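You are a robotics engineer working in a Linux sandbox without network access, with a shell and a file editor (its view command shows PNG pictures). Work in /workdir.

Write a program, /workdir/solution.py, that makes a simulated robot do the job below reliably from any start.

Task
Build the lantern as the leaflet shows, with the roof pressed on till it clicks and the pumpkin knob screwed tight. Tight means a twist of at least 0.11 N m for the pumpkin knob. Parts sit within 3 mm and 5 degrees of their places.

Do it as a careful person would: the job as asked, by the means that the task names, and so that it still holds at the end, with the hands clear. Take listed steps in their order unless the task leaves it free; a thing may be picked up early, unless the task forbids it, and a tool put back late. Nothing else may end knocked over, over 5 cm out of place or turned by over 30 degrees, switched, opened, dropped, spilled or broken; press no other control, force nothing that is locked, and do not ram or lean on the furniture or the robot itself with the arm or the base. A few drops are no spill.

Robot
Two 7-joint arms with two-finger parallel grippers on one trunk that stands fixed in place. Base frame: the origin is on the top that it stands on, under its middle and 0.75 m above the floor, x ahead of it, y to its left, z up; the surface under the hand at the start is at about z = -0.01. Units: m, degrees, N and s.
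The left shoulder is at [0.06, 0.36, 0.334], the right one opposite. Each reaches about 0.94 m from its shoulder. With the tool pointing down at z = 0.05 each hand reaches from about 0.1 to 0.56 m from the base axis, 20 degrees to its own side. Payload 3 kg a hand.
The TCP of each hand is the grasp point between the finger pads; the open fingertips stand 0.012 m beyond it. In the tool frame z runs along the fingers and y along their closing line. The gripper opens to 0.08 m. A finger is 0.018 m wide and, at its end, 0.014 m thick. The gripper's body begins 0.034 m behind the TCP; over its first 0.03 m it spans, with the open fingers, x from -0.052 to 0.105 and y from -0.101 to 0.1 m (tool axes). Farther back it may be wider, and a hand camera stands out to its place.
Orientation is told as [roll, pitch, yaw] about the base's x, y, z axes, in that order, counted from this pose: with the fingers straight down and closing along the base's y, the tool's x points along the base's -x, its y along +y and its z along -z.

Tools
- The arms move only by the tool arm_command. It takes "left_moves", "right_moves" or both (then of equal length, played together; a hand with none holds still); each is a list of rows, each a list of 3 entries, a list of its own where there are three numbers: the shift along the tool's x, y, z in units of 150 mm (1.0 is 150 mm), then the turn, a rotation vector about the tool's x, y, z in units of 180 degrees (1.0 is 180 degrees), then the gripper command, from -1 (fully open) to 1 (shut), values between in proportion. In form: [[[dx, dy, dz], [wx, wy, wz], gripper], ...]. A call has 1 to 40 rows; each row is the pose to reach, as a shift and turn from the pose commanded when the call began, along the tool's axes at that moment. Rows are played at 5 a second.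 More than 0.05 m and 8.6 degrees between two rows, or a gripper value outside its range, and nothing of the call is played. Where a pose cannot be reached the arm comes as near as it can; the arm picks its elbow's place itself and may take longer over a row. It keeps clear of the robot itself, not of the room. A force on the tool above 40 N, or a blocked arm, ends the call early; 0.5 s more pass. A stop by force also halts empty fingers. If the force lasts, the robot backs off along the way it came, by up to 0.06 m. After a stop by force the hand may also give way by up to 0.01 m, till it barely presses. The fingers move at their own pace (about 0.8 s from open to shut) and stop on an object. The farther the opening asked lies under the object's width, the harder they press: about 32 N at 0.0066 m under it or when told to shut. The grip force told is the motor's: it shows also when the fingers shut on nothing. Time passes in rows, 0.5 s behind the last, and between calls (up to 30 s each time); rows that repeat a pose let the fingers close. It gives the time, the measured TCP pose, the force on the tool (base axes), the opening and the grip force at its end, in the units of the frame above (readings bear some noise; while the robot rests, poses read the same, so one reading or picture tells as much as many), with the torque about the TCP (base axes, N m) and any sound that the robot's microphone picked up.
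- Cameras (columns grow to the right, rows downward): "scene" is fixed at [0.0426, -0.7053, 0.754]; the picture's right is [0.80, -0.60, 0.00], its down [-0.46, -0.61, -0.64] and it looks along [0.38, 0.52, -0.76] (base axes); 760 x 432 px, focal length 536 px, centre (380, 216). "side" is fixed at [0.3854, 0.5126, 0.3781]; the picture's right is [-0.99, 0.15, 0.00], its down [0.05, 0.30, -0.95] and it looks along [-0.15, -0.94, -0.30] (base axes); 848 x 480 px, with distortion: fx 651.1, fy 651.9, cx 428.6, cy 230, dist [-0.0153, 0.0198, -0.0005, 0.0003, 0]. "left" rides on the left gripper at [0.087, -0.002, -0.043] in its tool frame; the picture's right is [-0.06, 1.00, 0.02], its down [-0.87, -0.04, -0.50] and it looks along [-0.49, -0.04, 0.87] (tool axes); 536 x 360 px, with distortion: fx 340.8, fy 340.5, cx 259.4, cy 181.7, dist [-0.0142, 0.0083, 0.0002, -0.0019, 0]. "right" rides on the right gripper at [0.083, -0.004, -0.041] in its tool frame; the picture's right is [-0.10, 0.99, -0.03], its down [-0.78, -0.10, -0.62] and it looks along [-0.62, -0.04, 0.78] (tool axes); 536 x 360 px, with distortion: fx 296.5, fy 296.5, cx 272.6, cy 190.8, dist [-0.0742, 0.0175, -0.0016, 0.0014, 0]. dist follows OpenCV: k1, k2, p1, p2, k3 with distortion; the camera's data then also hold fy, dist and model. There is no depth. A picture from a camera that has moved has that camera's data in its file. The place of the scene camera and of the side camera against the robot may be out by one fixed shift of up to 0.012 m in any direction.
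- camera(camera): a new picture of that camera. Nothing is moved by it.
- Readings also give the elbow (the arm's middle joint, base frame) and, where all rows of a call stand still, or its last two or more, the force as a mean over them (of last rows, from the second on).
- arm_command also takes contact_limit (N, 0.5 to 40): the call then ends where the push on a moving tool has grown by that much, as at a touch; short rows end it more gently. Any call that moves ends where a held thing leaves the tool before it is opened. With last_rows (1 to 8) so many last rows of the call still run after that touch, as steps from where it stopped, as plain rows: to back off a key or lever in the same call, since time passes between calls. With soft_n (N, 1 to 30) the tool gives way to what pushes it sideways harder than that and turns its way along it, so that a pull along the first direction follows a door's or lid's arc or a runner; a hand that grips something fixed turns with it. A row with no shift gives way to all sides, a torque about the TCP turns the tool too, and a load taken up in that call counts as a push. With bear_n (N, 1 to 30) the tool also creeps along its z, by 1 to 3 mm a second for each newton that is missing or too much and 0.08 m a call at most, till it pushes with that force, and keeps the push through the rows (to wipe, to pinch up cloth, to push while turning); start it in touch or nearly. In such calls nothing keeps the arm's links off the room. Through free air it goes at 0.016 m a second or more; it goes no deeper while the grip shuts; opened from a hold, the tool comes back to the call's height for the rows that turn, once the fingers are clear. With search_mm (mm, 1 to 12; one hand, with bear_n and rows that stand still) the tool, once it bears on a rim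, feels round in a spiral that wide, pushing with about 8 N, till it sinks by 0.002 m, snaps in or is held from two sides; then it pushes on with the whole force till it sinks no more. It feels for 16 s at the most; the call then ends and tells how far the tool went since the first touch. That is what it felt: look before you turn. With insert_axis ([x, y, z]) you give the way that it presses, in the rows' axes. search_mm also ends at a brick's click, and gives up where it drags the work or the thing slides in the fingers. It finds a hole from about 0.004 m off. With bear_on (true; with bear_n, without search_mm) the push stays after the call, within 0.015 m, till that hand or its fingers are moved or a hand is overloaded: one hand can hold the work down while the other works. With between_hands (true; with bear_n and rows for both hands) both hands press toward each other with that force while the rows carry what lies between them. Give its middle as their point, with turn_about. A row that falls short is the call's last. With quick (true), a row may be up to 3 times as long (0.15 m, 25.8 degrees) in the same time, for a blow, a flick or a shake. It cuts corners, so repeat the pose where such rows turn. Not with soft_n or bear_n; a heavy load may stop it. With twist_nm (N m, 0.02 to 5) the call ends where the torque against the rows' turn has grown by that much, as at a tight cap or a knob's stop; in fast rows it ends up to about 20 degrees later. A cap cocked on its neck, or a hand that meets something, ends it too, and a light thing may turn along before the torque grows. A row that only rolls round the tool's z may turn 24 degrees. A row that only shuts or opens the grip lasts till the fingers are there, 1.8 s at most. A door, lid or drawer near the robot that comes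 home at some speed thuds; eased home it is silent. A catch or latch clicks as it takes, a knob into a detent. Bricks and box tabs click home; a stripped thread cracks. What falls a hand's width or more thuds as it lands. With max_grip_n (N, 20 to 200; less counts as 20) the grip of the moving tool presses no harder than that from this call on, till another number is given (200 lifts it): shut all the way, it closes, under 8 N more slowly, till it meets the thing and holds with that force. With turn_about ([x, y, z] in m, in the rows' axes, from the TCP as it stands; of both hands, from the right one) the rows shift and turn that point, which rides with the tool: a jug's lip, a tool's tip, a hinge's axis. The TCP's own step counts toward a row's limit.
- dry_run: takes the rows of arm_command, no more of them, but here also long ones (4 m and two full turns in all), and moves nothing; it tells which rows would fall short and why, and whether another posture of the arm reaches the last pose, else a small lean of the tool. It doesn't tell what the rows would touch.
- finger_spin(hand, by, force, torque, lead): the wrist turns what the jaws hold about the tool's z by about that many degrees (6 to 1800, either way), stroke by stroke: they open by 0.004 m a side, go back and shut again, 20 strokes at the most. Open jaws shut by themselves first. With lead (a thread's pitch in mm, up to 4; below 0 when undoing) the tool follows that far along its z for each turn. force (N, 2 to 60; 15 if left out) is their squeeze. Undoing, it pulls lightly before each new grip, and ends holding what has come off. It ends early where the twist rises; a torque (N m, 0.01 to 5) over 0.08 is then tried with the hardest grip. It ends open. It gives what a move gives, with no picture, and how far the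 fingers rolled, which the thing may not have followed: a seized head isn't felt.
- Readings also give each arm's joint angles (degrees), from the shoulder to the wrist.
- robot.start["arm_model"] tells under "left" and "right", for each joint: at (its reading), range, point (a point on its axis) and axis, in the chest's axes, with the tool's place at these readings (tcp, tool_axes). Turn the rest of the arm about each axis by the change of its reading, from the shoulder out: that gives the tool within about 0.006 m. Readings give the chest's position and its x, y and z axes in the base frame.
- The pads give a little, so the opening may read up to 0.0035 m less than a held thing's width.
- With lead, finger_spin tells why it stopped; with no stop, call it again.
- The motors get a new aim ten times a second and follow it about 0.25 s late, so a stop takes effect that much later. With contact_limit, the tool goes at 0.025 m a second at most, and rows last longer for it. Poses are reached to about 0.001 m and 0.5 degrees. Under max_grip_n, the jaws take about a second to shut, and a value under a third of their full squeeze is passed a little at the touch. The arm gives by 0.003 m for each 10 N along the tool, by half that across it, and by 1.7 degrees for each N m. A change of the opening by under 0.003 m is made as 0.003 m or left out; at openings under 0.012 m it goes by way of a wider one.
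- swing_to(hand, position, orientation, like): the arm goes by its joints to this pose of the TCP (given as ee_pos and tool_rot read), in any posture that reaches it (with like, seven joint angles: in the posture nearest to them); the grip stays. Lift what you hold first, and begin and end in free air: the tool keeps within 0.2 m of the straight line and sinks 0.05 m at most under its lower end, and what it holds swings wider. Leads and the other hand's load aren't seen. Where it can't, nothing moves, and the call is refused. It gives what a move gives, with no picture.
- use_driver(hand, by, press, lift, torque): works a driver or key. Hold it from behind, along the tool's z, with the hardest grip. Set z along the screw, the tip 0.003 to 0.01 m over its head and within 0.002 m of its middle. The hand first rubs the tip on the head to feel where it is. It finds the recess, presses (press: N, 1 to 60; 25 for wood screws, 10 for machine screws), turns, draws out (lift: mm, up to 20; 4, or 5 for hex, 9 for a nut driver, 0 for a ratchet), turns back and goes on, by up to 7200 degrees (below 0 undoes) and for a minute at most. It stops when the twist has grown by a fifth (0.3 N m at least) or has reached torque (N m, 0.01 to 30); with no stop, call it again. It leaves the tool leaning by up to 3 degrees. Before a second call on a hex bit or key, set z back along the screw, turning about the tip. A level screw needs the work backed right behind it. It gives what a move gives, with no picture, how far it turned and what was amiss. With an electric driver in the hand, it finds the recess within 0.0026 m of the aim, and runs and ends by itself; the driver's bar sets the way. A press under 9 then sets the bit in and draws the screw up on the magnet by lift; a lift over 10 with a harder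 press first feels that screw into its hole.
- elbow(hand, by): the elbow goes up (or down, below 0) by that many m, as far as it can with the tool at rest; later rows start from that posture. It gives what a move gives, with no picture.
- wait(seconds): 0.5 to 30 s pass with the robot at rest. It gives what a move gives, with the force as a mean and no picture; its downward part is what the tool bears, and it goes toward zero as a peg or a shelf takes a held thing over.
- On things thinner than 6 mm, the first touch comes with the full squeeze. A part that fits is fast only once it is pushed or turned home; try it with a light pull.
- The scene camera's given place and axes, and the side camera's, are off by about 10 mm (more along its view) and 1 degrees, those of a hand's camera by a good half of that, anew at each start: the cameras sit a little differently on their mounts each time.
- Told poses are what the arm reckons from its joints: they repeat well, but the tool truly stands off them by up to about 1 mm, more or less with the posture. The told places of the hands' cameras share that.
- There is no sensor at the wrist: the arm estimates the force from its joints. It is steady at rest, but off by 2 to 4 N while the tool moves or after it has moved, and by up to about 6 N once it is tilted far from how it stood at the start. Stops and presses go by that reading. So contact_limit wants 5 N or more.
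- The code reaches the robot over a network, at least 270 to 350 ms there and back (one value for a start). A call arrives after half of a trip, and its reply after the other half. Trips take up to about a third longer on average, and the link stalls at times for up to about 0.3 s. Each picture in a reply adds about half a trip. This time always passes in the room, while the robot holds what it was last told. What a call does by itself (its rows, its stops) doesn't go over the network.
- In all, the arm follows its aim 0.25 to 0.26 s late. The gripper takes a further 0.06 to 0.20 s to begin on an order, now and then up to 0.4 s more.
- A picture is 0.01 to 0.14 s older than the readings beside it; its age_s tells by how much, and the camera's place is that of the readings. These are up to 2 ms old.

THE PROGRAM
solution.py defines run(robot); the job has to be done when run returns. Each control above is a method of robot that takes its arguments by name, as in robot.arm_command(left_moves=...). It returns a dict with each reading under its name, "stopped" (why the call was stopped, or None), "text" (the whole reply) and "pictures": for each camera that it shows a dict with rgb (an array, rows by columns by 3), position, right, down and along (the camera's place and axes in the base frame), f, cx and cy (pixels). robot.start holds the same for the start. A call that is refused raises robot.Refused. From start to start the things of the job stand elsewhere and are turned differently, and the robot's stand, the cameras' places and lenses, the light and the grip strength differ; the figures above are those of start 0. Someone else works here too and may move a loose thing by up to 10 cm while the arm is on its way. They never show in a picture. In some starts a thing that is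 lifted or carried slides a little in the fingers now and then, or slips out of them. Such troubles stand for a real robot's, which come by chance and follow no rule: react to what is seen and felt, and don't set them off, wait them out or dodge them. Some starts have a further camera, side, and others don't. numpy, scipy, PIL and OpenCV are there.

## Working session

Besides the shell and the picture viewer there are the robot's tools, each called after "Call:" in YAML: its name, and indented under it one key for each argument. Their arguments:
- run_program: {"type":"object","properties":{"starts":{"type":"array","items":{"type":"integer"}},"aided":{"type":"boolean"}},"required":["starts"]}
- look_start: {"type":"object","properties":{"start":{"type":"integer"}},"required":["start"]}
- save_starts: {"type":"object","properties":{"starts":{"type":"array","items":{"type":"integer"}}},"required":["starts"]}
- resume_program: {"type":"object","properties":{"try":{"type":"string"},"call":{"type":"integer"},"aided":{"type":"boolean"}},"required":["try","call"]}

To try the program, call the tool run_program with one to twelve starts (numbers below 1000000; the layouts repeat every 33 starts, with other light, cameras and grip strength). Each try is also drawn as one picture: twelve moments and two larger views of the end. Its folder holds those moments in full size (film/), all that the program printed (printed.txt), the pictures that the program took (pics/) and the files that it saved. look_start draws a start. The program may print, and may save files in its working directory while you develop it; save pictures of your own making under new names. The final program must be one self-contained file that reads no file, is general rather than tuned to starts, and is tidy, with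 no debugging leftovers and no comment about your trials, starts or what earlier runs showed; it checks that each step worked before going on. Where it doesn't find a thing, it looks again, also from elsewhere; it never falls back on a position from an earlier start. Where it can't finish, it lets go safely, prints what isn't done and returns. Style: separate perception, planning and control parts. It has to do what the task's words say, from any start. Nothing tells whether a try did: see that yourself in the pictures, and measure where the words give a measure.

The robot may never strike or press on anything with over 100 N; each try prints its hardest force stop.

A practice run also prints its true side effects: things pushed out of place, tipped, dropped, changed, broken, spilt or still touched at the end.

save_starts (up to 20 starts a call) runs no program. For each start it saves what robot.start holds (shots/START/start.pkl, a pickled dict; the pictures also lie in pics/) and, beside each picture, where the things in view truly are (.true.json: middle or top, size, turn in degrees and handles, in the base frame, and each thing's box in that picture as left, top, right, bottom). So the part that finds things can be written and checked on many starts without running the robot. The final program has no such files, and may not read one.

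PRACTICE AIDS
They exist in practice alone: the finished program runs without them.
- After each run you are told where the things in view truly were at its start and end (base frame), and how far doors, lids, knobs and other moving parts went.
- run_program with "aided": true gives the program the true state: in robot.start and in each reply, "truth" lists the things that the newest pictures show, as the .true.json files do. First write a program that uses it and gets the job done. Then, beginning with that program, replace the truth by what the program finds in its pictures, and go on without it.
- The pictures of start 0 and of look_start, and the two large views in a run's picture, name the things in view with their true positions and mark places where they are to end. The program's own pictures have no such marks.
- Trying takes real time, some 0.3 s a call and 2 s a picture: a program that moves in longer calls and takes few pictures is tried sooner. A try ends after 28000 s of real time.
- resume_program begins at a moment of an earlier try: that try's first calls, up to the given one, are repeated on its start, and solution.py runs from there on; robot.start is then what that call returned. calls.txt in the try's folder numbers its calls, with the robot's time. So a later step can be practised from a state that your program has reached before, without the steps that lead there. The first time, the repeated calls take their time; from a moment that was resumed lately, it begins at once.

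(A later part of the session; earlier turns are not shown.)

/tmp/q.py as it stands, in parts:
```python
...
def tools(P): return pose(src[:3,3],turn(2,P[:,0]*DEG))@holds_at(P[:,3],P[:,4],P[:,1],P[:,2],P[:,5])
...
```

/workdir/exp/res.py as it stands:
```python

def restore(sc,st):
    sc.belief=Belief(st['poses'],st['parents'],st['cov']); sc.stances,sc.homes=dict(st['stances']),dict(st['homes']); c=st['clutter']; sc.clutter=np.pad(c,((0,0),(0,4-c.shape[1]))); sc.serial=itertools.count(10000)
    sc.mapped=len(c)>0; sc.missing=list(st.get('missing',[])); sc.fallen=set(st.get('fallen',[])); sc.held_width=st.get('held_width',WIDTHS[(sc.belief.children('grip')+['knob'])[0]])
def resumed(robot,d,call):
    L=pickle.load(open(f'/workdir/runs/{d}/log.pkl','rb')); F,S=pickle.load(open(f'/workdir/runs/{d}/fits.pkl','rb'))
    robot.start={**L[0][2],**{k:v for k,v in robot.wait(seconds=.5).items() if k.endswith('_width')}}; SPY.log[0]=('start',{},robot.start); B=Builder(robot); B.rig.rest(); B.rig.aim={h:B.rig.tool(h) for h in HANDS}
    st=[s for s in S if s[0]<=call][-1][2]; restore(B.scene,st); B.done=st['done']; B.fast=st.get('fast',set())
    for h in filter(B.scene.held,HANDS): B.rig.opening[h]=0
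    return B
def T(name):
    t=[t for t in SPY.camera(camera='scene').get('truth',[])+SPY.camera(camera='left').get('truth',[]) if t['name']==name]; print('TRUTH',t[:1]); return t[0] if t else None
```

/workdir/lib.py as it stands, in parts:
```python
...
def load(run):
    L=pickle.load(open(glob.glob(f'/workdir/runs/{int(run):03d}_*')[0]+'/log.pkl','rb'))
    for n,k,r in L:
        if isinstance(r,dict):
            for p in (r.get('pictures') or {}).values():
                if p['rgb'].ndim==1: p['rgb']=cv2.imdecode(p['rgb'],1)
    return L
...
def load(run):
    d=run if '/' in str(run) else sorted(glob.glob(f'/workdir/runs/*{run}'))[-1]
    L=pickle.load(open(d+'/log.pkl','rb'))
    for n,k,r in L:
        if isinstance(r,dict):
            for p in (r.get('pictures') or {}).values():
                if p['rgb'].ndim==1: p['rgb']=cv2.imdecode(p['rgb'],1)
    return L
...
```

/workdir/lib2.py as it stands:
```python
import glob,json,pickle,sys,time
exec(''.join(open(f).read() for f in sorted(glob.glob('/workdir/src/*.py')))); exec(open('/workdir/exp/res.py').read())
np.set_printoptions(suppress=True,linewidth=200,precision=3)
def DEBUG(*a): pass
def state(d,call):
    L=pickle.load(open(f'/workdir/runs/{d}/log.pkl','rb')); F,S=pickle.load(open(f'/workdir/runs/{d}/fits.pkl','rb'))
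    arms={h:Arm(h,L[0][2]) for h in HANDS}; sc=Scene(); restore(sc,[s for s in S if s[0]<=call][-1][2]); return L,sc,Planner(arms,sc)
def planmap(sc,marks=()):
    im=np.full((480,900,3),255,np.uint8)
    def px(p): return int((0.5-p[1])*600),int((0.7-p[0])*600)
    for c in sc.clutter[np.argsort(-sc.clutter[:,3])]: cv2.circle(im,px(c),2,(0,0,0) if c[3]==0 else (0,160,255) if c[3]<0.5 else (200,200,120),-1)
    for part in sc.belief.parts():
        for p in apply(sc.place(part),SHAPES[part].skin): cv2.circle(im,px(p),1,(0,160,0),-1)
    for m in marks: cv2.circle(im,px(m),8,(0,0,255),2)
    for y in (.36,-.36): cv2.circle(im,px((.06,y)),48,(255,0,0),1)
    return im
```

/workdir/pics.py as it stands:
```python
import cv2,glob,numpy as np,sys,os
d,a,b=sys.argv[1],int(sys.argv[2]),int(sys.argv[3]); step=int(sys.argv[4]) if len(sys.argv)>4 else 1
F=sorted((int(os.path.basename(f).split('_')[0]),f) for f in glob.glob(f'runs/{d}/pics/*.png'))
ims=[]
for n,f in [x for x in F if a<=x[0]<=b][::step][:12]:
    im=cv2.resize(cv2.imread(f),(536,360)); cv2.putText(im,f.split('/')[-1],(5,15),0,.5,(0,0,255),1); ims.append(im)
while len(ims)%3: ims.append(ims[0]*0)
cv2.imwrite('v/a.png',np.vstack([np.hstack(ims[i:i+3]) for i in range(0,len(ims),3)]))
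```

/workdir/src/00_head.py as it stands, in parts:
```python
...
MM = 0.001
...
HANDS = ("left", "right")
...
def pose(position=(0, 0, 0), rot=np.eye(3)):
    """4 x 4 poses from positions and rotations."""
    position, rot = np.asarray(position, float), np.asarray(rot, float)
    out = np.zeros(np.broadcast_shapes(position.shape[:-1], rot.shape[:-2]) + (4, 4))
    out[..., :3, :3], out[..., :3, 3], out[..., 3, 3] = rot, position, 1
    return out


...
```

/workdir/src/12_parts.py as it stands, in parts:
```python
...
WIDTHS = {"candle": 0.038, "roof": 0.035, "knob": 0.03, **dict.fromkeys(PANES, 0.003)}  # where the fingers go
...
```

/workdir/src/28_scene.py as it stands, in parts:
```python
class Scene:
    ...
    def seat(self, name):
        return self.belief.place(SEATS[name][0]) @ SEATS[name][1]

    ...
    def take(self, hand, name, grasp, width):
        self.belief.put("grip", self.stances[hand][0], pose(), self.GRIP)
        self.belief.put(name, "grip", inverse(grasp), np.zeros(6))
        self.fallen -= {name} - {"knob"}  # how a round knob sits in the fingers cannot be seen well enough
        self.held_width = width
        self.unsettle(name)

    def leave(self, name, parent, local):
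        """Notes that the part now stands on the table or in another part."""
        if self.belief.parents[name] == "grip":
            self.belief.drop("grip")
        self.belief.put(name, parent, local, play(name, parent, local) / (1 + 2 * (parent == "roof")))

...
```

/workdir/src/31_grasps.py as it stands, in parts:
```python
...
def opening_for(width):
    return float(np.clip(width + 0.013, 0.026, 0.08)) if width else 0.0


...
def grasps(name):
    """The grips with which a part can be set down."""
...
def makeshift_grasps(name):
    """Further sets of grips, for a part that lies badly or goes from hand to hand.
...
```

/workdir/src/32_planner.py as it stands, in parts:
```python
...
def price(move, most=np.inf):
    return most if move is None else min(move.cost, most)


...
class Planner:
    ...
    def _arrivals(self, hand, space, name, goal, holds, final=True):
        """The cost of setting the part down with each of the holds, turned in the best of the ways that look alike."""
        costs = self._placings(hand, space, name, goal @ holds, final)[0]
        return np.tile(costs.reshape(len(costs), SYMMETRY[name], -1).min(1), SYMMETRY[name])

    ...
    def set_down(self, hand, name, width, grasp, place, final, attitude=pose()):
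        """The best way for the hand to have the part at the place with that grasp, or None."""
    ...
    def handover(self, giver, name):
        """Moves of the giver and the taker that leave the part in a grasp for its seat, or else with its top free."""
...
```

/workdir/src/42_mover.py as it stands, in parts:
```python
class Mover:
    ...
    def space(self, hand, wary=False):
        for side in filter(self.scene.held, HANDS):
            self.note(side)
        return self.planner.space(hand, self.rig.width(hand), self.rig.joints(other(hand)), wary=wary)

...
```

View /workdir/v/a.png

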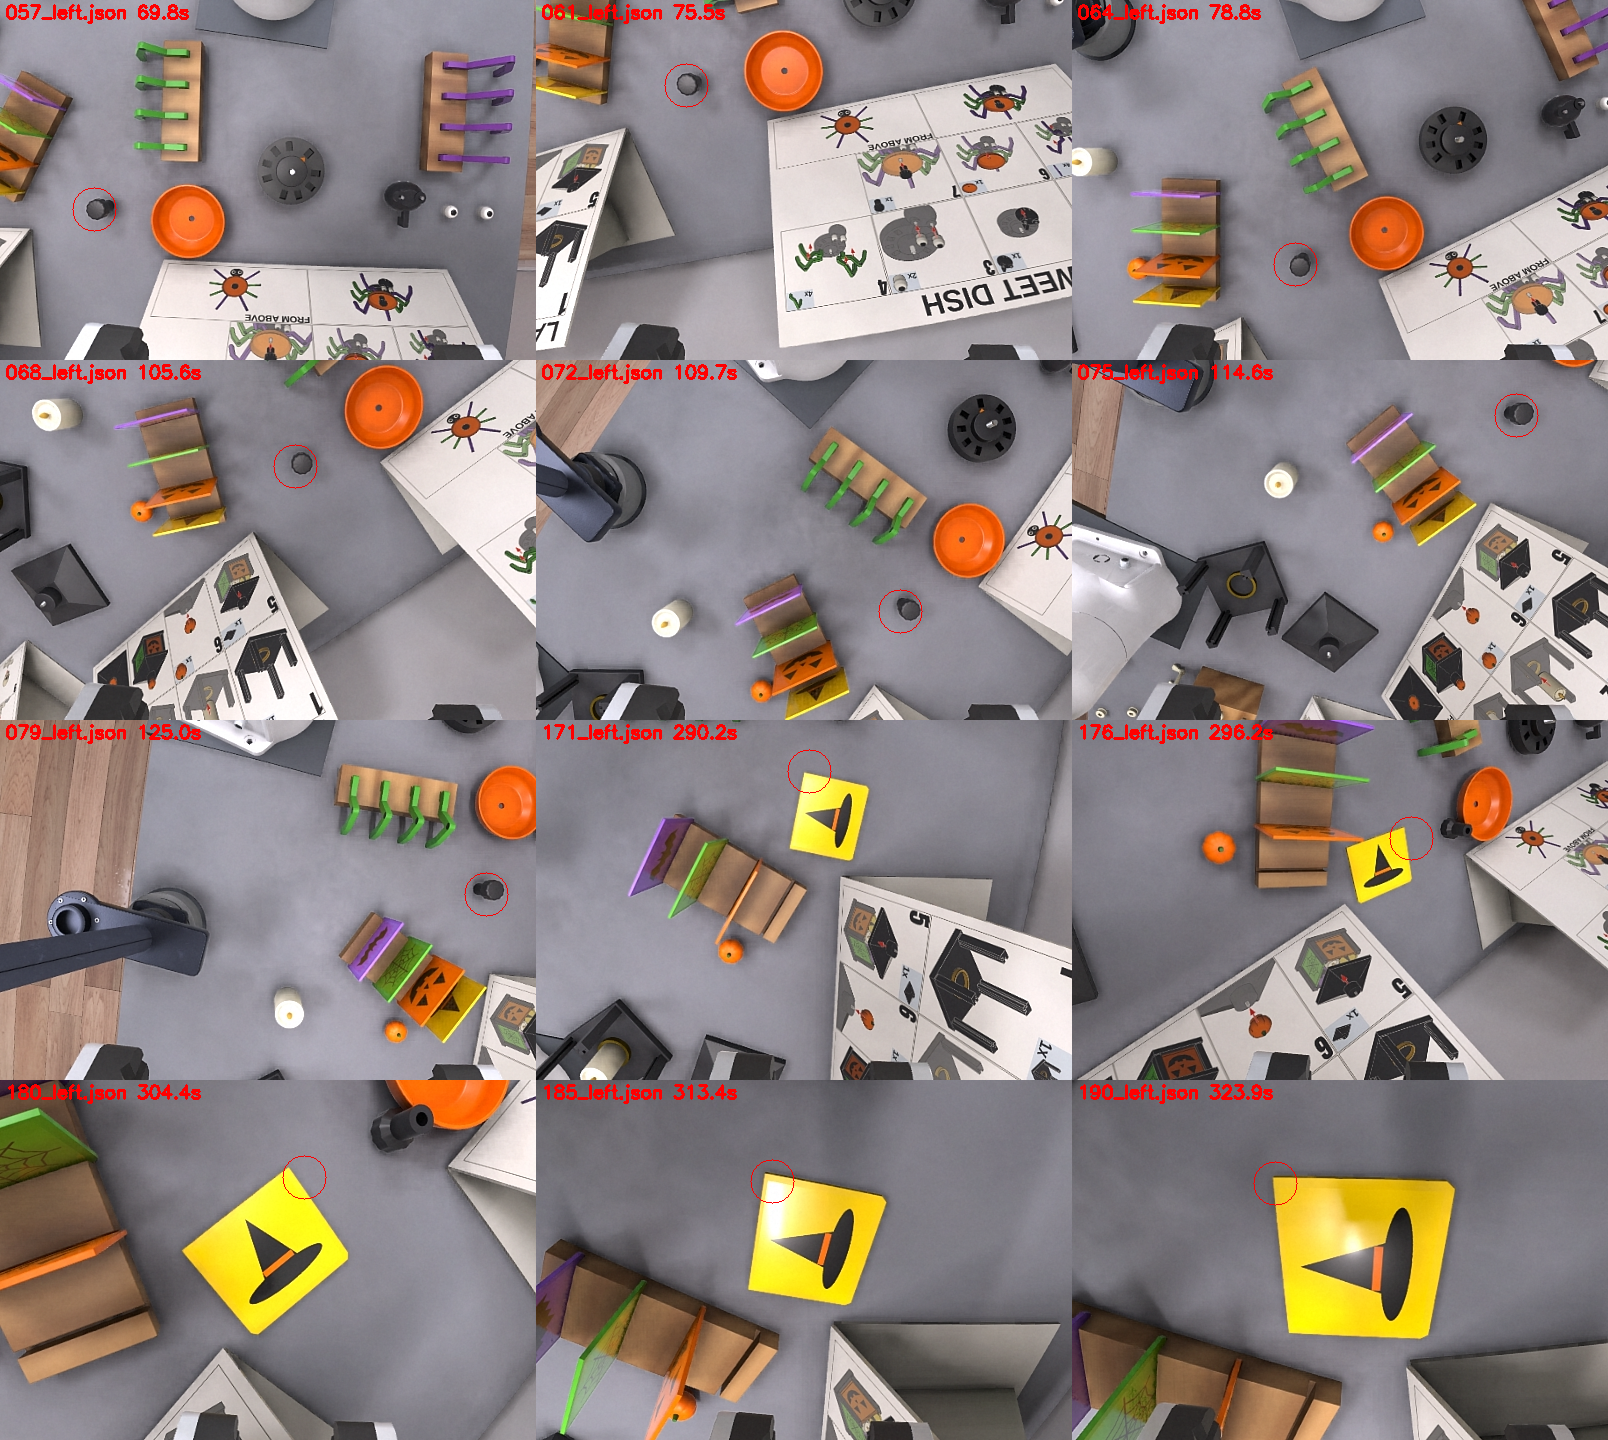

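```bash
cd /workdir && python3 - <<'E'
import glob,json,os,numpy as np
d='/workdir/runs/060_start410'
C={int(l.split()[0]):l.split() for l in open(d+'/calls.txt')}
F=sorted((int(os.path.basename(f).split('_')[0]),f) for f in glob.glob(d+'/pics/*.json'))
for n,f in F:
    if 194<=n<=400:
        j=json.load(open(f)); print(n,C[n][1],os.path.basename(f).split('_')[1][0],np.round(j['position'],2).tolist(),end=' | ')
E
python3 pics.py 060_start410 330 420; cat src/31_grasps.py
```

```text
194 333.0 l [0.46, 0.21, 0.08] | 205 362.1 l [0.37, 0.24, 0.4] | 210 374.4 l [0.32, -0.01, 0.36] | 216 385.1 r [0.56, 0.03, 0.36] | 222 393.5 r [0.16, 0.07, 0.22] | 227 403.6 r [0.04, 0.12, 0.2] | 234 416.8 r [0.26, 0.13, 0.14] | 238 421.9 r [0.26, 0.13, 0.08] | 247 439.9 r [0.44, 0.01, 0.23] | 254 448.6 l [0.39, 0.29, 0.32] | 258 454.5 l [0.36, 0.25, 0.29] | 269 470.4 l [0.35, 0.23, 0.37] | 273 479.2 r [0.2, -0.03, 0.43] | 277 484.8 r [0.22, -0.0, 0.39] | 285 496.0 r [0.22, 0.01, 0.36] | 288 503.3 l [0.38, 0.27, 0.43] | 292 507.6 l [0.36, 0.24, 0.39] | 299 517.3 l [0.35, 0.23, 0.36] | 303 526.5 r [0.2, -0.04, 0.43] | 307 530.9 r [0.21, -0.0, 0.39] | 315 542.6 r [0.22, 0.01, 0.37] | 318 548.9 l [0.38, 0.27, 0.43] | 322 553.1 l [0.36, 0.24, 0.39] | 330 567.5 l [0.35, 0.23, 0.37] | 334 573.3 r [0.2, -0.04, 0.43] | 338 578.9 r [0.22, -0.0, 0.39] | 345 591.8 r [0.22, 0.02, 0.36] | 348 594.6 l [0.38, 0.27, 0.43] | 353 601.5 l [0.36, 0.24, 0.39] | 359 613.4 l [0.35, 0.23, 0.36] | 363 617.9 r [0.2, -0.04, 0.43] | 367 623.5 r [0.21, -0.0, 0.39] | 375 637.0 r [0.22, 0.01, 0.36] | 378 640.9 l [0.38, 0.27, 0.43] | 382 646.5 l [0.36, 0.24, 0.39] | 389 659.3 l [0.35, 0.23, 0.37] | 393 663.5 r [0.2, -0.04, 0.43] | 397 669.1 r [0.21, -0.0, 0.39] | # height: of the grip on the part; lift: of the part over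 its seat when it arrives; entry: how deep it goes in.
Handling = namedtuple("Handling", "height lift entry")
HANDLING = {"candle": Handling(0.046, 0.11, RING_TOP - FLOOR),
            "roof": Handling(0.047, 0.05, POST_TOP - ROOF_SEAT),
            "knob": Handling(0.013, 0.045, STUD_TOP - BOSS_TOP),
            **dict.fromkeys(PANES, Handling(0.065, 0.11, POST_TOP - FLOOR))}
APPROACH, RETREAT, NEAR, HOP, HOVER = 0.085, 0.045, 0.03, 0.015, 0.005
STROKE, LEAD = np.linspace(60, -60, 7) * DEG, MM / (2 * np.pi)  # the knob's turn for each grip, and its thread
FINGERTIPS = np.array([0.009, 0.01, 0.012])  # a corner of the shut fingers, in the tool's frame

# Ways to hold a part where it has that width, plainest first: for each cost, a row of tool poses in the part's frame.
Grips = namedtuple("Grips", "width costs tools")


def opening_for(width):
    return float(np.clip(width + 0.013, 0.026, 0.08)) if width else 0.0


def backed(tool, distance):
    return tool @ pose(-distance * UP)


def both_ways(*values):
    return np.unique(np.outer(values, (-1, 1)))


def mixes(*choices):
    """One array for each set of choices; together they run through all combinations."""
    return np.array(list(itertools.product(*choices))).T


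def spins(count):
    return pose(rot=turn(2, np.arange(count) * 2 * np.pi / count))


def holds_at(x, z, tilt, roll, back):
    """Tool poses that point at (x, 0, z) from above, tilted, rolled and drawn back; in millimetres and degrees."""
    return (pose(np.column_stack([x, 0 * x, z]) * MM, turn(0, roll * DEG) @ turn(1, tilt * DEG))
            @ pose(np.outer(back, MM * UP), TOOL_DOWN))


def grasps(name):
    """The grips with which a part can be set down."""
    if name in PANES:
        tilts, rolls, shifts, backs = (0, 10, 20, 30, 45), (0,), (0, 15, 28), (0, 6)
    elif name == "knob":
        tilts, rolls, shifts, backs = (0, 10, 18, 24, 28, 36, 44, 48, 52), (0, 8), (0, 4), (3.5, 7.5)
    elif name == "candle":
        tilts, rolls, shifts, backs = (0, 15, 25, 35, 45, 60), (0,), (0, 4), (0, 7)
    else:
        tilts, rolls, shifts, backs = (0, 10, 20), (0,), (0,), (0, 2.5)
    x, z, tilt, roll, back = mixes(both_ways(*shifts), [HANDLING[name].height / MM],
                                   both_ways(*tilts), both_ways(*rolls), backs)
    costs = 0.3 * (tilt != 0) + (tilt / 40) ** 2 + abs(roll) / 15 + np.sqrt(abs(x) / 30) + (back - backs[0]) / 8
    holds = holds_at(x, z, tilt, roll, back)[np.argsort(costs), None]
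    lowest = holds[..., 2, 3] - abs(holds[..., 2, :3]) @ (FINGERTIPS + (0, opening_for(WIDTHS[name]) / 2 + 0.004, 0))
    holds = shifted(holds, (ROOF_TOP * (name == "roof") + 0.0018 - lowest[..., None]).clip(0) * UP)
    return Grips(WIDTHS[name], np.sort(costs), spins(2 if name in PANES else 24) @ holds)


def plain_grasp(name):
    return grasps(name).tools[0, 0]


def makeshift_grasps(name):
    """Further sets of grips, for a part that lies badly or goes from hand to hand.

    The first set comes from all sides. A pane has a second, by its edges, for when it lies flat.
    """
    def grips(width, xs, zs, tilts=range(0, 360, 15), rolls=(0,), backs=(0,)):
        holds = holds_at(*mixes(xs, zs, tilts, rolls, backs))
        holds = holds[between(carried(holds, Arm.HAND), SHAPES[name].balls) > -0.004]
        return Grips(width, np.full(len(holds), 3.0), holds[:, None] @ spins(2))

    if name in PANES:
        return [grips(WIDTHS[name], both_ways(0, 32), (12, 38.5, 65)),
                grips(PANE_TOP, both_ways(0, 16, 30), (38.5,), (0,), both_ways(90), (10.7,))]
    if name == "knob":
        slants = np.array(sorted(both_ways(*range(60, 180, 10)), key=lambda slant: abs(slant - 14)))
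        tools = spins(24) @ holds_at(*mixes((0,), (13,), slants, (0,), (5,)))[:, None]
        return [Grips(WIDTHS[name], (abs(slants - 14) / 80) ** 3, tools)]
    return [] if name == "roof" else [grips(WIDTHS[name], (0,), (10, 27), backs=(3.5,))]


def attitudes(name, grasp):
    """The poses in which a held part may be left on a spot. The knob is righted in stages if need be."""
    wrist = unit(-grasp[:3, 2] * (1, 1, 0))
    leans = [0, *np.linspace(*KNOB_LEANS[1:], 8)] if name == "knob" else [0]
    return [laid_down(name, pose(), np.cos(lean) * UP + np.sin(lean) * wrist) for lean in leans]


def righting_grip(knob):
    """The tool's pose for taking up a knob that lies like this, so that it can be set down more upright."""
    bearing = np.arctan2(knob[1, 2], knob[0, 2])
    return upright(*apply(knob, 0.013 * UP), bearing + np.pi) @ holds_at(*mixes((0,), (0,), (-17,), (0,), (5,)))[0]


def sliding_grips(name, place, way):
    """Slanted grips that are only good for sliding a part that way over the table.

    The candle is taken by its top. On the knob or a lying pane the shut fingertips are set, from just above.
    """
    if name == "candle":
        x, z, tilt, roll, back = mixes(both_ways(4), (49,), range(-60, 61, 10), both_ways(0, 10, 20), (6,))
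        width, tools = 0.041, spins(72) @ holds_at(x, z, tilt, roll, back)[:, None]
    else:
        spot = 0.011 * UP - 0.007 * way
        if name in PANES:
            spot = 0.002 * UP + 0.026 * unit(way - (way @ place[:3, 1]) * place[:3, 1])
        tilt, roll = mixes(range(-50, 51, 10), both_ways(0, 14, 21, 28, 35))
        hands = spins(72) @ pose(rot=turn(0, roll * DEG) @ turn(1, tilt * DEG) @ TOOL_DOWN)[:, None]
        hover = pose(apply(place, SHAPES[name].solids[0].middle) + spot + HOVER * UP)
        width, tools = 0.0, inverse(place) @ hover @ hands @ pose(np.sign(hands[..., 2, :3].round(3)) * FINGERTIPS)
    costs = (tilt / 35) ** 2 + abs(roll) / 20
    return Grips(width, np.sort(costs), tools[np.argsort(costs)])
```

View /workdir/v/a.png

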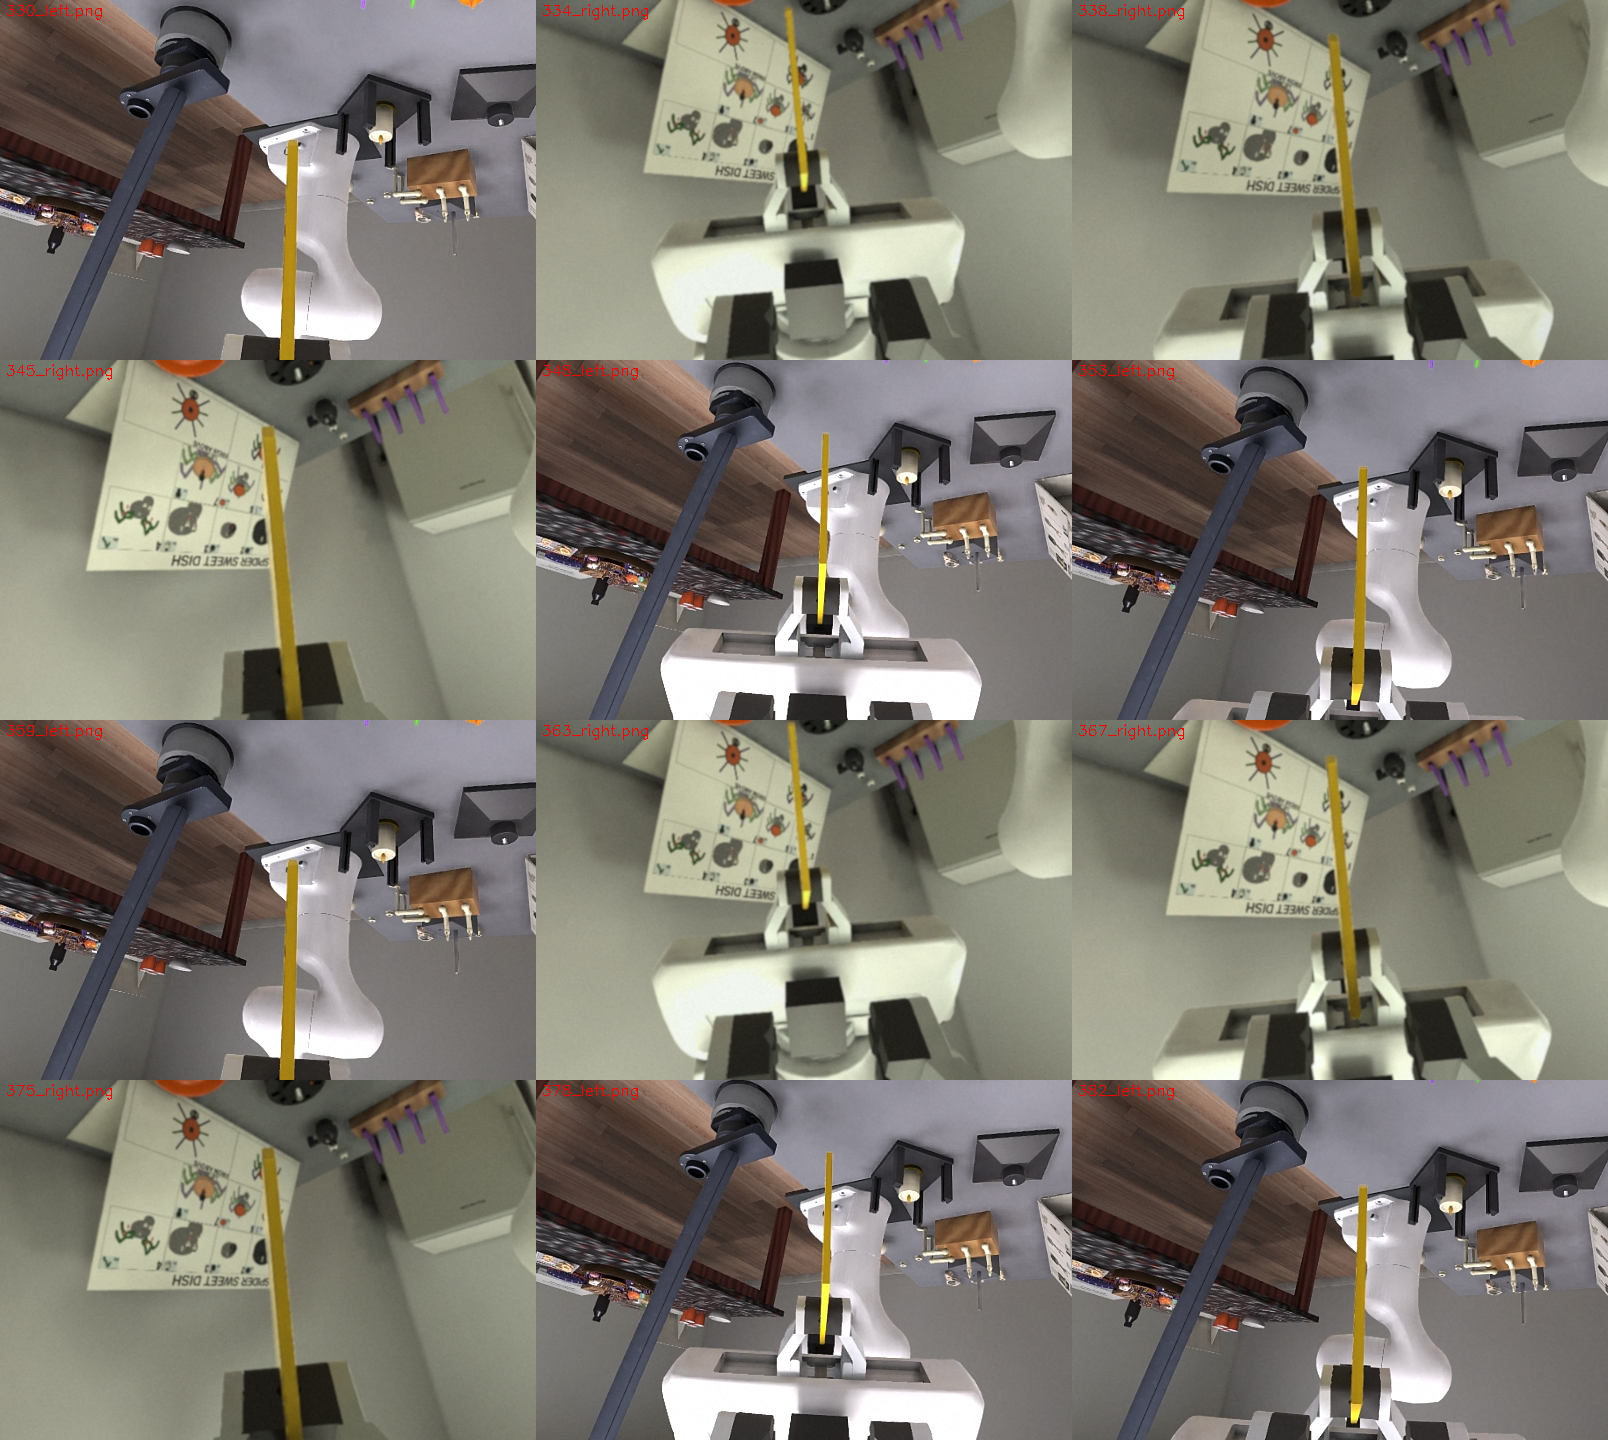

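```bash
cd /workdir && for d in runs/*_start*; do s=${d##*start}; if [ $((s%33)) = 14 ] && [ -f $d/fits.pkl ]; then echo $d; grep -E "PLAN|STEP yellow" $d/printed.txt | head -6 | cut -c1-170; fi; done
```

```text
runs/026_start14
  PLAN candle [('left', 1.0, [-72, 20, 0, -146, 0, 166, 18]), None]
STEP yellow pane at 121 cpu 21
  PLAN yellow pane [('left', 3.4, [-33, 20, -12, -139, -17, 162, 83]), None]
STEP yellow pane at 133 cpu 23
  PLAN purple pane [('left', 3.2, [-55, 8, 0, -159, 0, 167, 58]), None]
  PLAN green pane [('left', 2.5, [-49, 12, 0, -153, 0, 165, 62]), None]
runs/036_start14
  PLAN candle [('left', 'candle', 1.0, 38, [0.0, 0.0, 46.0], [0.0, 0.0, -1.0], [-72, 20, 0, -146, 0, 166, 3]), None]
STEP yellow pane at 122 cpu 22
  PLAN yellow pane [('left', 'yellow', 3.0, 3, [15.0, -0.0, 65.0], [0.0, 0.0, -1.0], [-44, 21, 0, -137, 0, 158, 67]), None]
STEP yellow pane at 133 cpu 27
  PLAN purple pane [('left', 'purple', 3.0, 3, [0.0, 0.0, 71.0], [0.0, 0.0, -1.0], [-54, 8, 0, -159, 0, 167, 58]), None]
  PLAN green pane [('left', 'green', 3.0, 3, [1.0, -0.0, 71.0], [-0.2, 0.0, -1.0], [-35, 12, -17, -153, -28, 169, 87]), None]
runs/047_start245
  PLAN candle [('left', 'candle', 1.0, 38, [0.0, 0.0, 46.0], [0.0, 0.0, -1.0], [-72, 20, 0, -147, 0, 167, 3]), None]
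STEP yellow pane at 110 cpu 24
  PLAN yellow pane [('left', 'yellow', 3.1, 3, [1.0, -0.0, 71.0], [-0.2, 0.0, -1.0], [-33, 21, -12, -138, -16, 162, 83]), None]
STEP yellow pane at 121 cpu 29
  PLAN purple pane [('left', 'purple', 3.0, 3, [0.0, 0.0, 71.0], [0.0, 0.0, -1.0], [-54, 8, 0, -159, 0, 167, 57]), None]
  PLAN green pane [('left', 'green', 3.0, 3, [1.0, -0.0, 71.0], [-0.2, 0.0, -1.0], [-35, 12, -17, -153, -28, 169, 87]), None]
```

```bash
cd /workdir && cat > hsim.py <<'E'
exec(open('/workdir/lib2.py').read())
def desc(g): return f"{(g[:3,3]/MM).round().astype(int).tolist()} z{g[:3,2].round(1).tolist()} x{g[:3,0].round(1).tolist()}"
def chain(d,call,name,hand,g,w,n=7,verbose=True):
    L,sc,P=state(d,call); out=[]
    if sc.belief.parents[name]=='grip': sc.leave(name,'table',pose())
    for k in range(n):
        sc.take(hand,name,g,w)
        mv=P.set_down(hand,name,w,g,sc.seat(name),True) if w==WIDTHS[name] else None
        if verbose: print('  ',hand,desc(g),'price %.1f'%price(mv))
        if price(mv)<=LIMIT(k): return k,round(float(price(mv)),1)
        m=HANDOVER(P,hand,name,k)
        if not m: return 'none after %d'%k,price(mv)
        hand,g,w=m[1].hand,m[1].grasp,m[1].width
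    return 'LOOP'
LIMIT=lambda k:8
HANDOVER=lambda P,hand,name,k:P.handover(hand,name)
E
cat > /tmp/t9.py <<'E'
exec(open('/workdir/hsim.py').read())
E_=makeshift_grasps('yellow pane')[1]; T=E_.tools.reshape(-1,4,4); print(len(T))
hand=sys.argv[1]
for g in T[::3]:
    t=time.time(); print(hand,chain('047_start245',121,'yellow pane',hand,g,E_.width,5),round(time.time()-t))
E
python3 /tmp/t9.py right > /tmp/o0 & python3 /tmp/t9.py left > /tmp/o1; wait; cat /tmp/o0; grep -v "^  " /tmp/o1
```

```text
20
   right [-30, 11, 38] z[0.0, -1.0, -0.0] x[-1.0, 0.0, 0.0] price inf
   left [28, 0, 65] z[-0.3, 0.0, -0.9] x[0.9, -0.0, -0.3] price inf
   right [-32, 0, 12] z[-0.0, 0.0, 1.0] x[1.0, 0.0, 0.0] price inf
   left [-1, 0, 71] z[0.2, 0.0, -1.0] x[-1.0, 0.0, -0.2] price 0.3
right (3, 0.3) 6
   right [-30, -11, 38] z[0.0, 1.0, -0.0] x[1.0, 0.0, 0.0] price inf
   left [28, 0, 65] z[-0.3, 0.0, -0.9] x[0.9, -0.0, -0.3] price inf
   right [-32, 0, 12] z[-0.0, 0.0, 1.0] x[1.0, 0.0, 0.0] price inf
   left [-1, 0, 71] z[0.2, 0.0, -1.0] x[-1.0, 0.0, -0.2] price 0.3
right (3, 0.3) 6
   right [-16, -11, 38] z[0.0, 1.0, -0.0] x[-1.0, 0.0, 0.0] price inf
   left [28, 0, 65] z[-0.5, 0.0, -0.9] x[0.9, -0.0, -0.5] price inf
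   right [-28, 0, 65] z[0.7, 0.0, -0.7] x[-0.7, 0.0, -0.7] price inf
   left [28, 0, 65] z[-0.5, 0.0, -0.9] x[0.9, -0.0, -0.5] price inf
   right [-28, 0, 65] z[0.7, 0.0, -0.7] x[-0.7, 0.0, -0.7] price inf
right LOOP 8
   right [0, 11, 38] z[0.0, -1.0, -0.0] x[1.0, 0.0, -0.0] price inf
   left [-28, 0, 65] z[0.7, 0.0, -0.7] x[-0.7, 0.0, -0.7] price inf
   right [28, 0, 65] z[-0.5, 0.0, -0.9] x[0.9, -0.0, -0.5] price inf
   left [-28, 0, 65] z[0.7, 0.0, -0.7] x[-0.7, 0.0, -0.7] price inf
   right [28, 0, 65] z[-0.5, 0.0, -0.9] x[0.9, -0.0, -0.5] price inf
right LOOP 8
   right [16, 11, 38] z[0.0, -1.0, -0.0] x[-1.0, 0.0, 0.0] price inf
   left [-28, 0, 65] z[0.5, 0.0, -0.9] x[-0.9, 0.0, -0.5] price inf
   right [28, 0, 65] z[-0.7, 0.0, -0.7] x[0.7, -0.0, -0.7] price inf
   left [-28, 0, 65] z[0.5, 0.0, -0.9] x[-0.9, 0.0, -0.5] price inf
   right [28, 0, 65] z[-0.7, 0.0, -0.7] x[0.7, -0.0, -0.7] price inf
right LOOP 8
   right [16, -11, 38] z[0.0, 1.0, -0.0] x[1.0, 0.0, 0.0] price inf
   left [-28, 0, 65] z[0.5, 0.0, -0.9] x[-0.9, 0.0, -0.5] price inf
   right [28, 0, 65] z[-0.7, 0.0, -0.7] x[0.7, -0.0, -0.7] price inf
   left [-28, 0, 65] z[0.5, 0.0, -0.9] x[-0.9, 0.0, -0.5] price inf
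   right [28, 0, 65] z[-0.7, 0.0, -0.7] x[0.7, -0.0, -0.7] price inf
right LOOP 8
   right [30, -11, 38] z[0.0, 1.0, -0.0] x[-1.0, 0.0, 0.0] price inf
   left [-28, 0, 65] z[0.3, 0.0, -0.9] x[-0.9, 0.0, -0.3] price inf
   right [0, 0, 12] z[-0.0, 0.0, 1.0] x[1.0, 0.0, 0.0] price inf
   left [-1, 0, 71] z[0.2, 0.0, -1.0] x[-1.0, 0.0, -0.2] price 0.3
right (3, 0.3) 5
20
left (3, 2.1) 6
left (3, 2.1) 6
left (3, 2.1) 6
left (3, 2.1) 5
left (3, 2.1) 5
left (3, 2.1) 6
left (3, 2.1) 6
```

```bash
cd /workdir && grep -n "SYMMETRY *=" -A2 src/*.py; cat > /tmp/t10.py <<'E'
exec(open('/workdir/hsim.py').read())
name='yellow pane'
L,sc,P=state('047_start245',121)
G=grasps(name); seat=sc.seat(name)
for hand in HANDS:
    sp=P.space(hand,opening_for(WIDTHS[name]),without=[name])
    A=P._arrivals(hand,sp,name,seat,G.tools)
    for k in range(len(G.costs)):
        g=G.tools[k,0]
        if abs(abs(g[0,3])-0.028)<1e-4:
            print(hand,desc(g),G.costs[k].round(1),A[k].round(1),[round(float(price(P.set_down(hand,name,WIDTHS[name],x,seat,True))),1) for x in G.tools[k]])
E
python3 /tmp/t10.py
```

```text
src/24_search.py:6:SYMMETRY = {"frame": 4, "roof": 4, "candle": 24, "knob": 24, "holder": 2, **dict.fromkeys(PANES, 2)}
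src/24_search.py-7-IN_HOLDER = spread(1.5, 0.7, 0.7, 5, 0.3, 0.7)
src/24_search.py-8-SEATED = spread(0.5, 0.5, 3, 0.7, 0.7, 0.5)
left [-28, 0, 65] z[0.0, 0.0, -1.0] x[-1.0, 0.0, 0.0] 1.0 [0.9 0.9] [1.6, 1.6]
left [28, 0, 65] z[0.0, 0.0, -1.0] x[-1.0, 0.0, 0.0] 1.0 [inf inf] [inf, inf]
left [28, 0, 65] z[0.2, 0.0, -1.0] x[-1.0, 0.0, -0.2] 1.3 [1.6 1.6] [2.1, 2.1]
left [-28, 0, 65] z[-0.2, 0.0, -1.0] x[-1.0, 0.0, 0.2] 1.3 [1.4 1.4] [1.9, 1.9]
left [-28, 0, 65] z[0.2, 0.0, -1.0] x[-1.0, 0.0, -0.2] 1.3 [1.1 1.1] [1.8, 1.8]
left [28, 0, 65] z[-0.2, 0.0, -1.0] x[-1.0, 0.0, 0.2] 1.3 [1.5 1.5] [2.3, 2.3]
left [-28, 0, 65] z[-0.3, 0.0, -0.9] x[-0.9, 0.0, 0.3] 1.5 [inf inf] [inf, inf]
left [-28, 0, 65] z[0.3, 0.0, -0.9] x[-0.9, 0.0, -0.3] 1.5 [1.3 1.3] [inf, inf]
left [28, 0, 65] z[-0.3, 0.0, -0.9] x[-0.9, 0.0, 0.3] 1.5 [1.6 1.6] [inf, inf]
left [28, 0, 65] z[0.3, 0.0, -0.9] x[-0.9, 0.0, -0.3] 1.5 [1.2 1.2] [1.2, 1.2]
left [-28, 0, 71] z[0.0, 0.0, -1.0] x[-1.0, 0.0, 0.0] 1.7 [0.7 0.7] [1.2, 1.2]
left [28, 0, 71] z[0.0, 0.0, -1.0] x[-1.0, 0.0, 0.0] 1.7 [inf inf] [inf, inf]
left [28, 0, 65] z[-0.5, 0.0, -0.9] x[-0.9, 0.0, 0.5] 1.8 [1.8 1.8] [inf, inf]
left [28, 0, 65] z[0.5, 0.0, -0.9] x[-0.9, 0.0, -0.5] 1.8 [1.4 1.4] [1.4, 1.4]
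left [-28, 0, 65] z[0.5, 0.0, -0.9] x[-0.9, 0.0, -0.5] 1.8 [1.6 1.6] [inf, inf]
left [-28, 0, 65] z[-0.5, 0.0, -0.9] x[-0.9, 0.0, 0.5] 1.8 [inf inf] [inf, inf]
left [-28, 0, 65] z[-0.7, 0.0, -0.7] x[-0.7, 0.0, 0.7] 2.5 [inf inf] [inf, inf]
left [28, 0, 65] z[0.7, 0.0, -0.7] x[-0.7, 0.0, -0.7] 2.5 [inf inf] [inf, inf]
left [28, 0, 65] z[-0.7, 0.0, -0.7] x[-0.7, 0.0, 0.7] 2.5 [2.1 2.1] [inf, inf]
left [-28, 0, 65] z[0.7, 0.0, -0.7] x[-0.7, 0.0, -0.7] 2.5 [1.9 1.9] [inf, inf]
right [-28, 0, 65] z[0.0, 0.0, -1.0] x[-1.0, 0.0, 0.0] 1.0 [inf inf] [inf, inf]
right [28, 0, 65] z[0.0, 0.0, -1.0] x[-1.0, 0.0, 0.0] 1.0 [inf inf] [inf, inf]
right [28, 0, 65] z[0.2, 0.0, -1.0] x[-1.0, 0.0, -0.2] 1.3 [inf inf] [inf, inf]
right [-28, 0, 65] z[-0.2, 0.0, -1.0] x[-1.0, 0.0, 0.2] 1.3 [4.1 4.1] [4.6, 4.6]
right [-28, 0, 65] z[0.2, 0.0, -1.0] x[-1.0, 0.0, -0.2] 1.3 [inf inf] [inf, inf]
right [28, 0, 65] z[-0.2, 0.0, -1.0] x[-1.0, 0.0, 0.2] 1.3 [inf inf] [inf, inf]
right [-28, 0, 65] z[-0.3, 0.0, -0.9] x[-0.9, 0.0, 0.3] 1.5 [inf inf] [inf, inf]
right [-28, 0, 65] z[0.3, 0.0, -0.9] x[-0.9, 0.0, -0.3] 1.5 [inf inf] [inf, inf]
right [28, 0, 65] z[-0.3, 0.0, -0.9] x[-0.9, 0.0, 0.3] 1.5 [3. 3.] [inf, inf]
right [28, 0, 65] z[0.3, 0.0, -0.9] x[-0.9, 0.0, -0.3] 1.5 [inf inf] [inf, inf]
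right [-28, 0, 71] z[0.0, 0.0, -1.0] x[-1.0, 0.0, 0.0] 1.7 [inf inf] [inf, inf]
right [28, 0, 71] z[0.0, 0.0, -1.0] x[-1.0, 0.0, 0.0] 1.7 [inf inf] [inf, inf]
right [28, 0, 65] z[-0.5, 0.0, -0.9] x[-0.9, 0.0, 0.5] 1.8 [2.1 2.1] [inf, inf]
right [28, 0, 65] z[0.5, 0.0, -0.9] x[-0.9, 0.0, -0.5] 1.8 [inf inf] [inf, inf]
right [-28, 0, 65] z[0.5, 0.0, -0.9] x[-0.9, 0.0, -0.5] 1.8 [2.2 2.2] [inf, inf]
right [-28, 0, 65] z[-0.5, 0.0, -0.9] x[-0.9, 0.0, 0.5] 1.8 [inf inf] [inf, inf]
right [-28, 0, 65] z[-0.7, 0.0, -0.7] x[-0.7, 0.0, 0.7] 2.5 [inf inf] [inf, inf]
right [28, 0, 65] z[0.7, 0.0, -0.7] x[-0.7, 0.0, -0.7] 2.5 [inf inf] [inf, inf]
right [28, 0, 65] z[-0.7, 0.0, -0.7] x[-0.7, 0.0, 0.7] 2.5 [1.6 1.6] [inf, inf]
right [-28, 0, 65] z[0.7, 0.0, -0.7] x[-0.7, 0.0, -0.7] 2.5 [1.7 1.7] [inf, inf]
```

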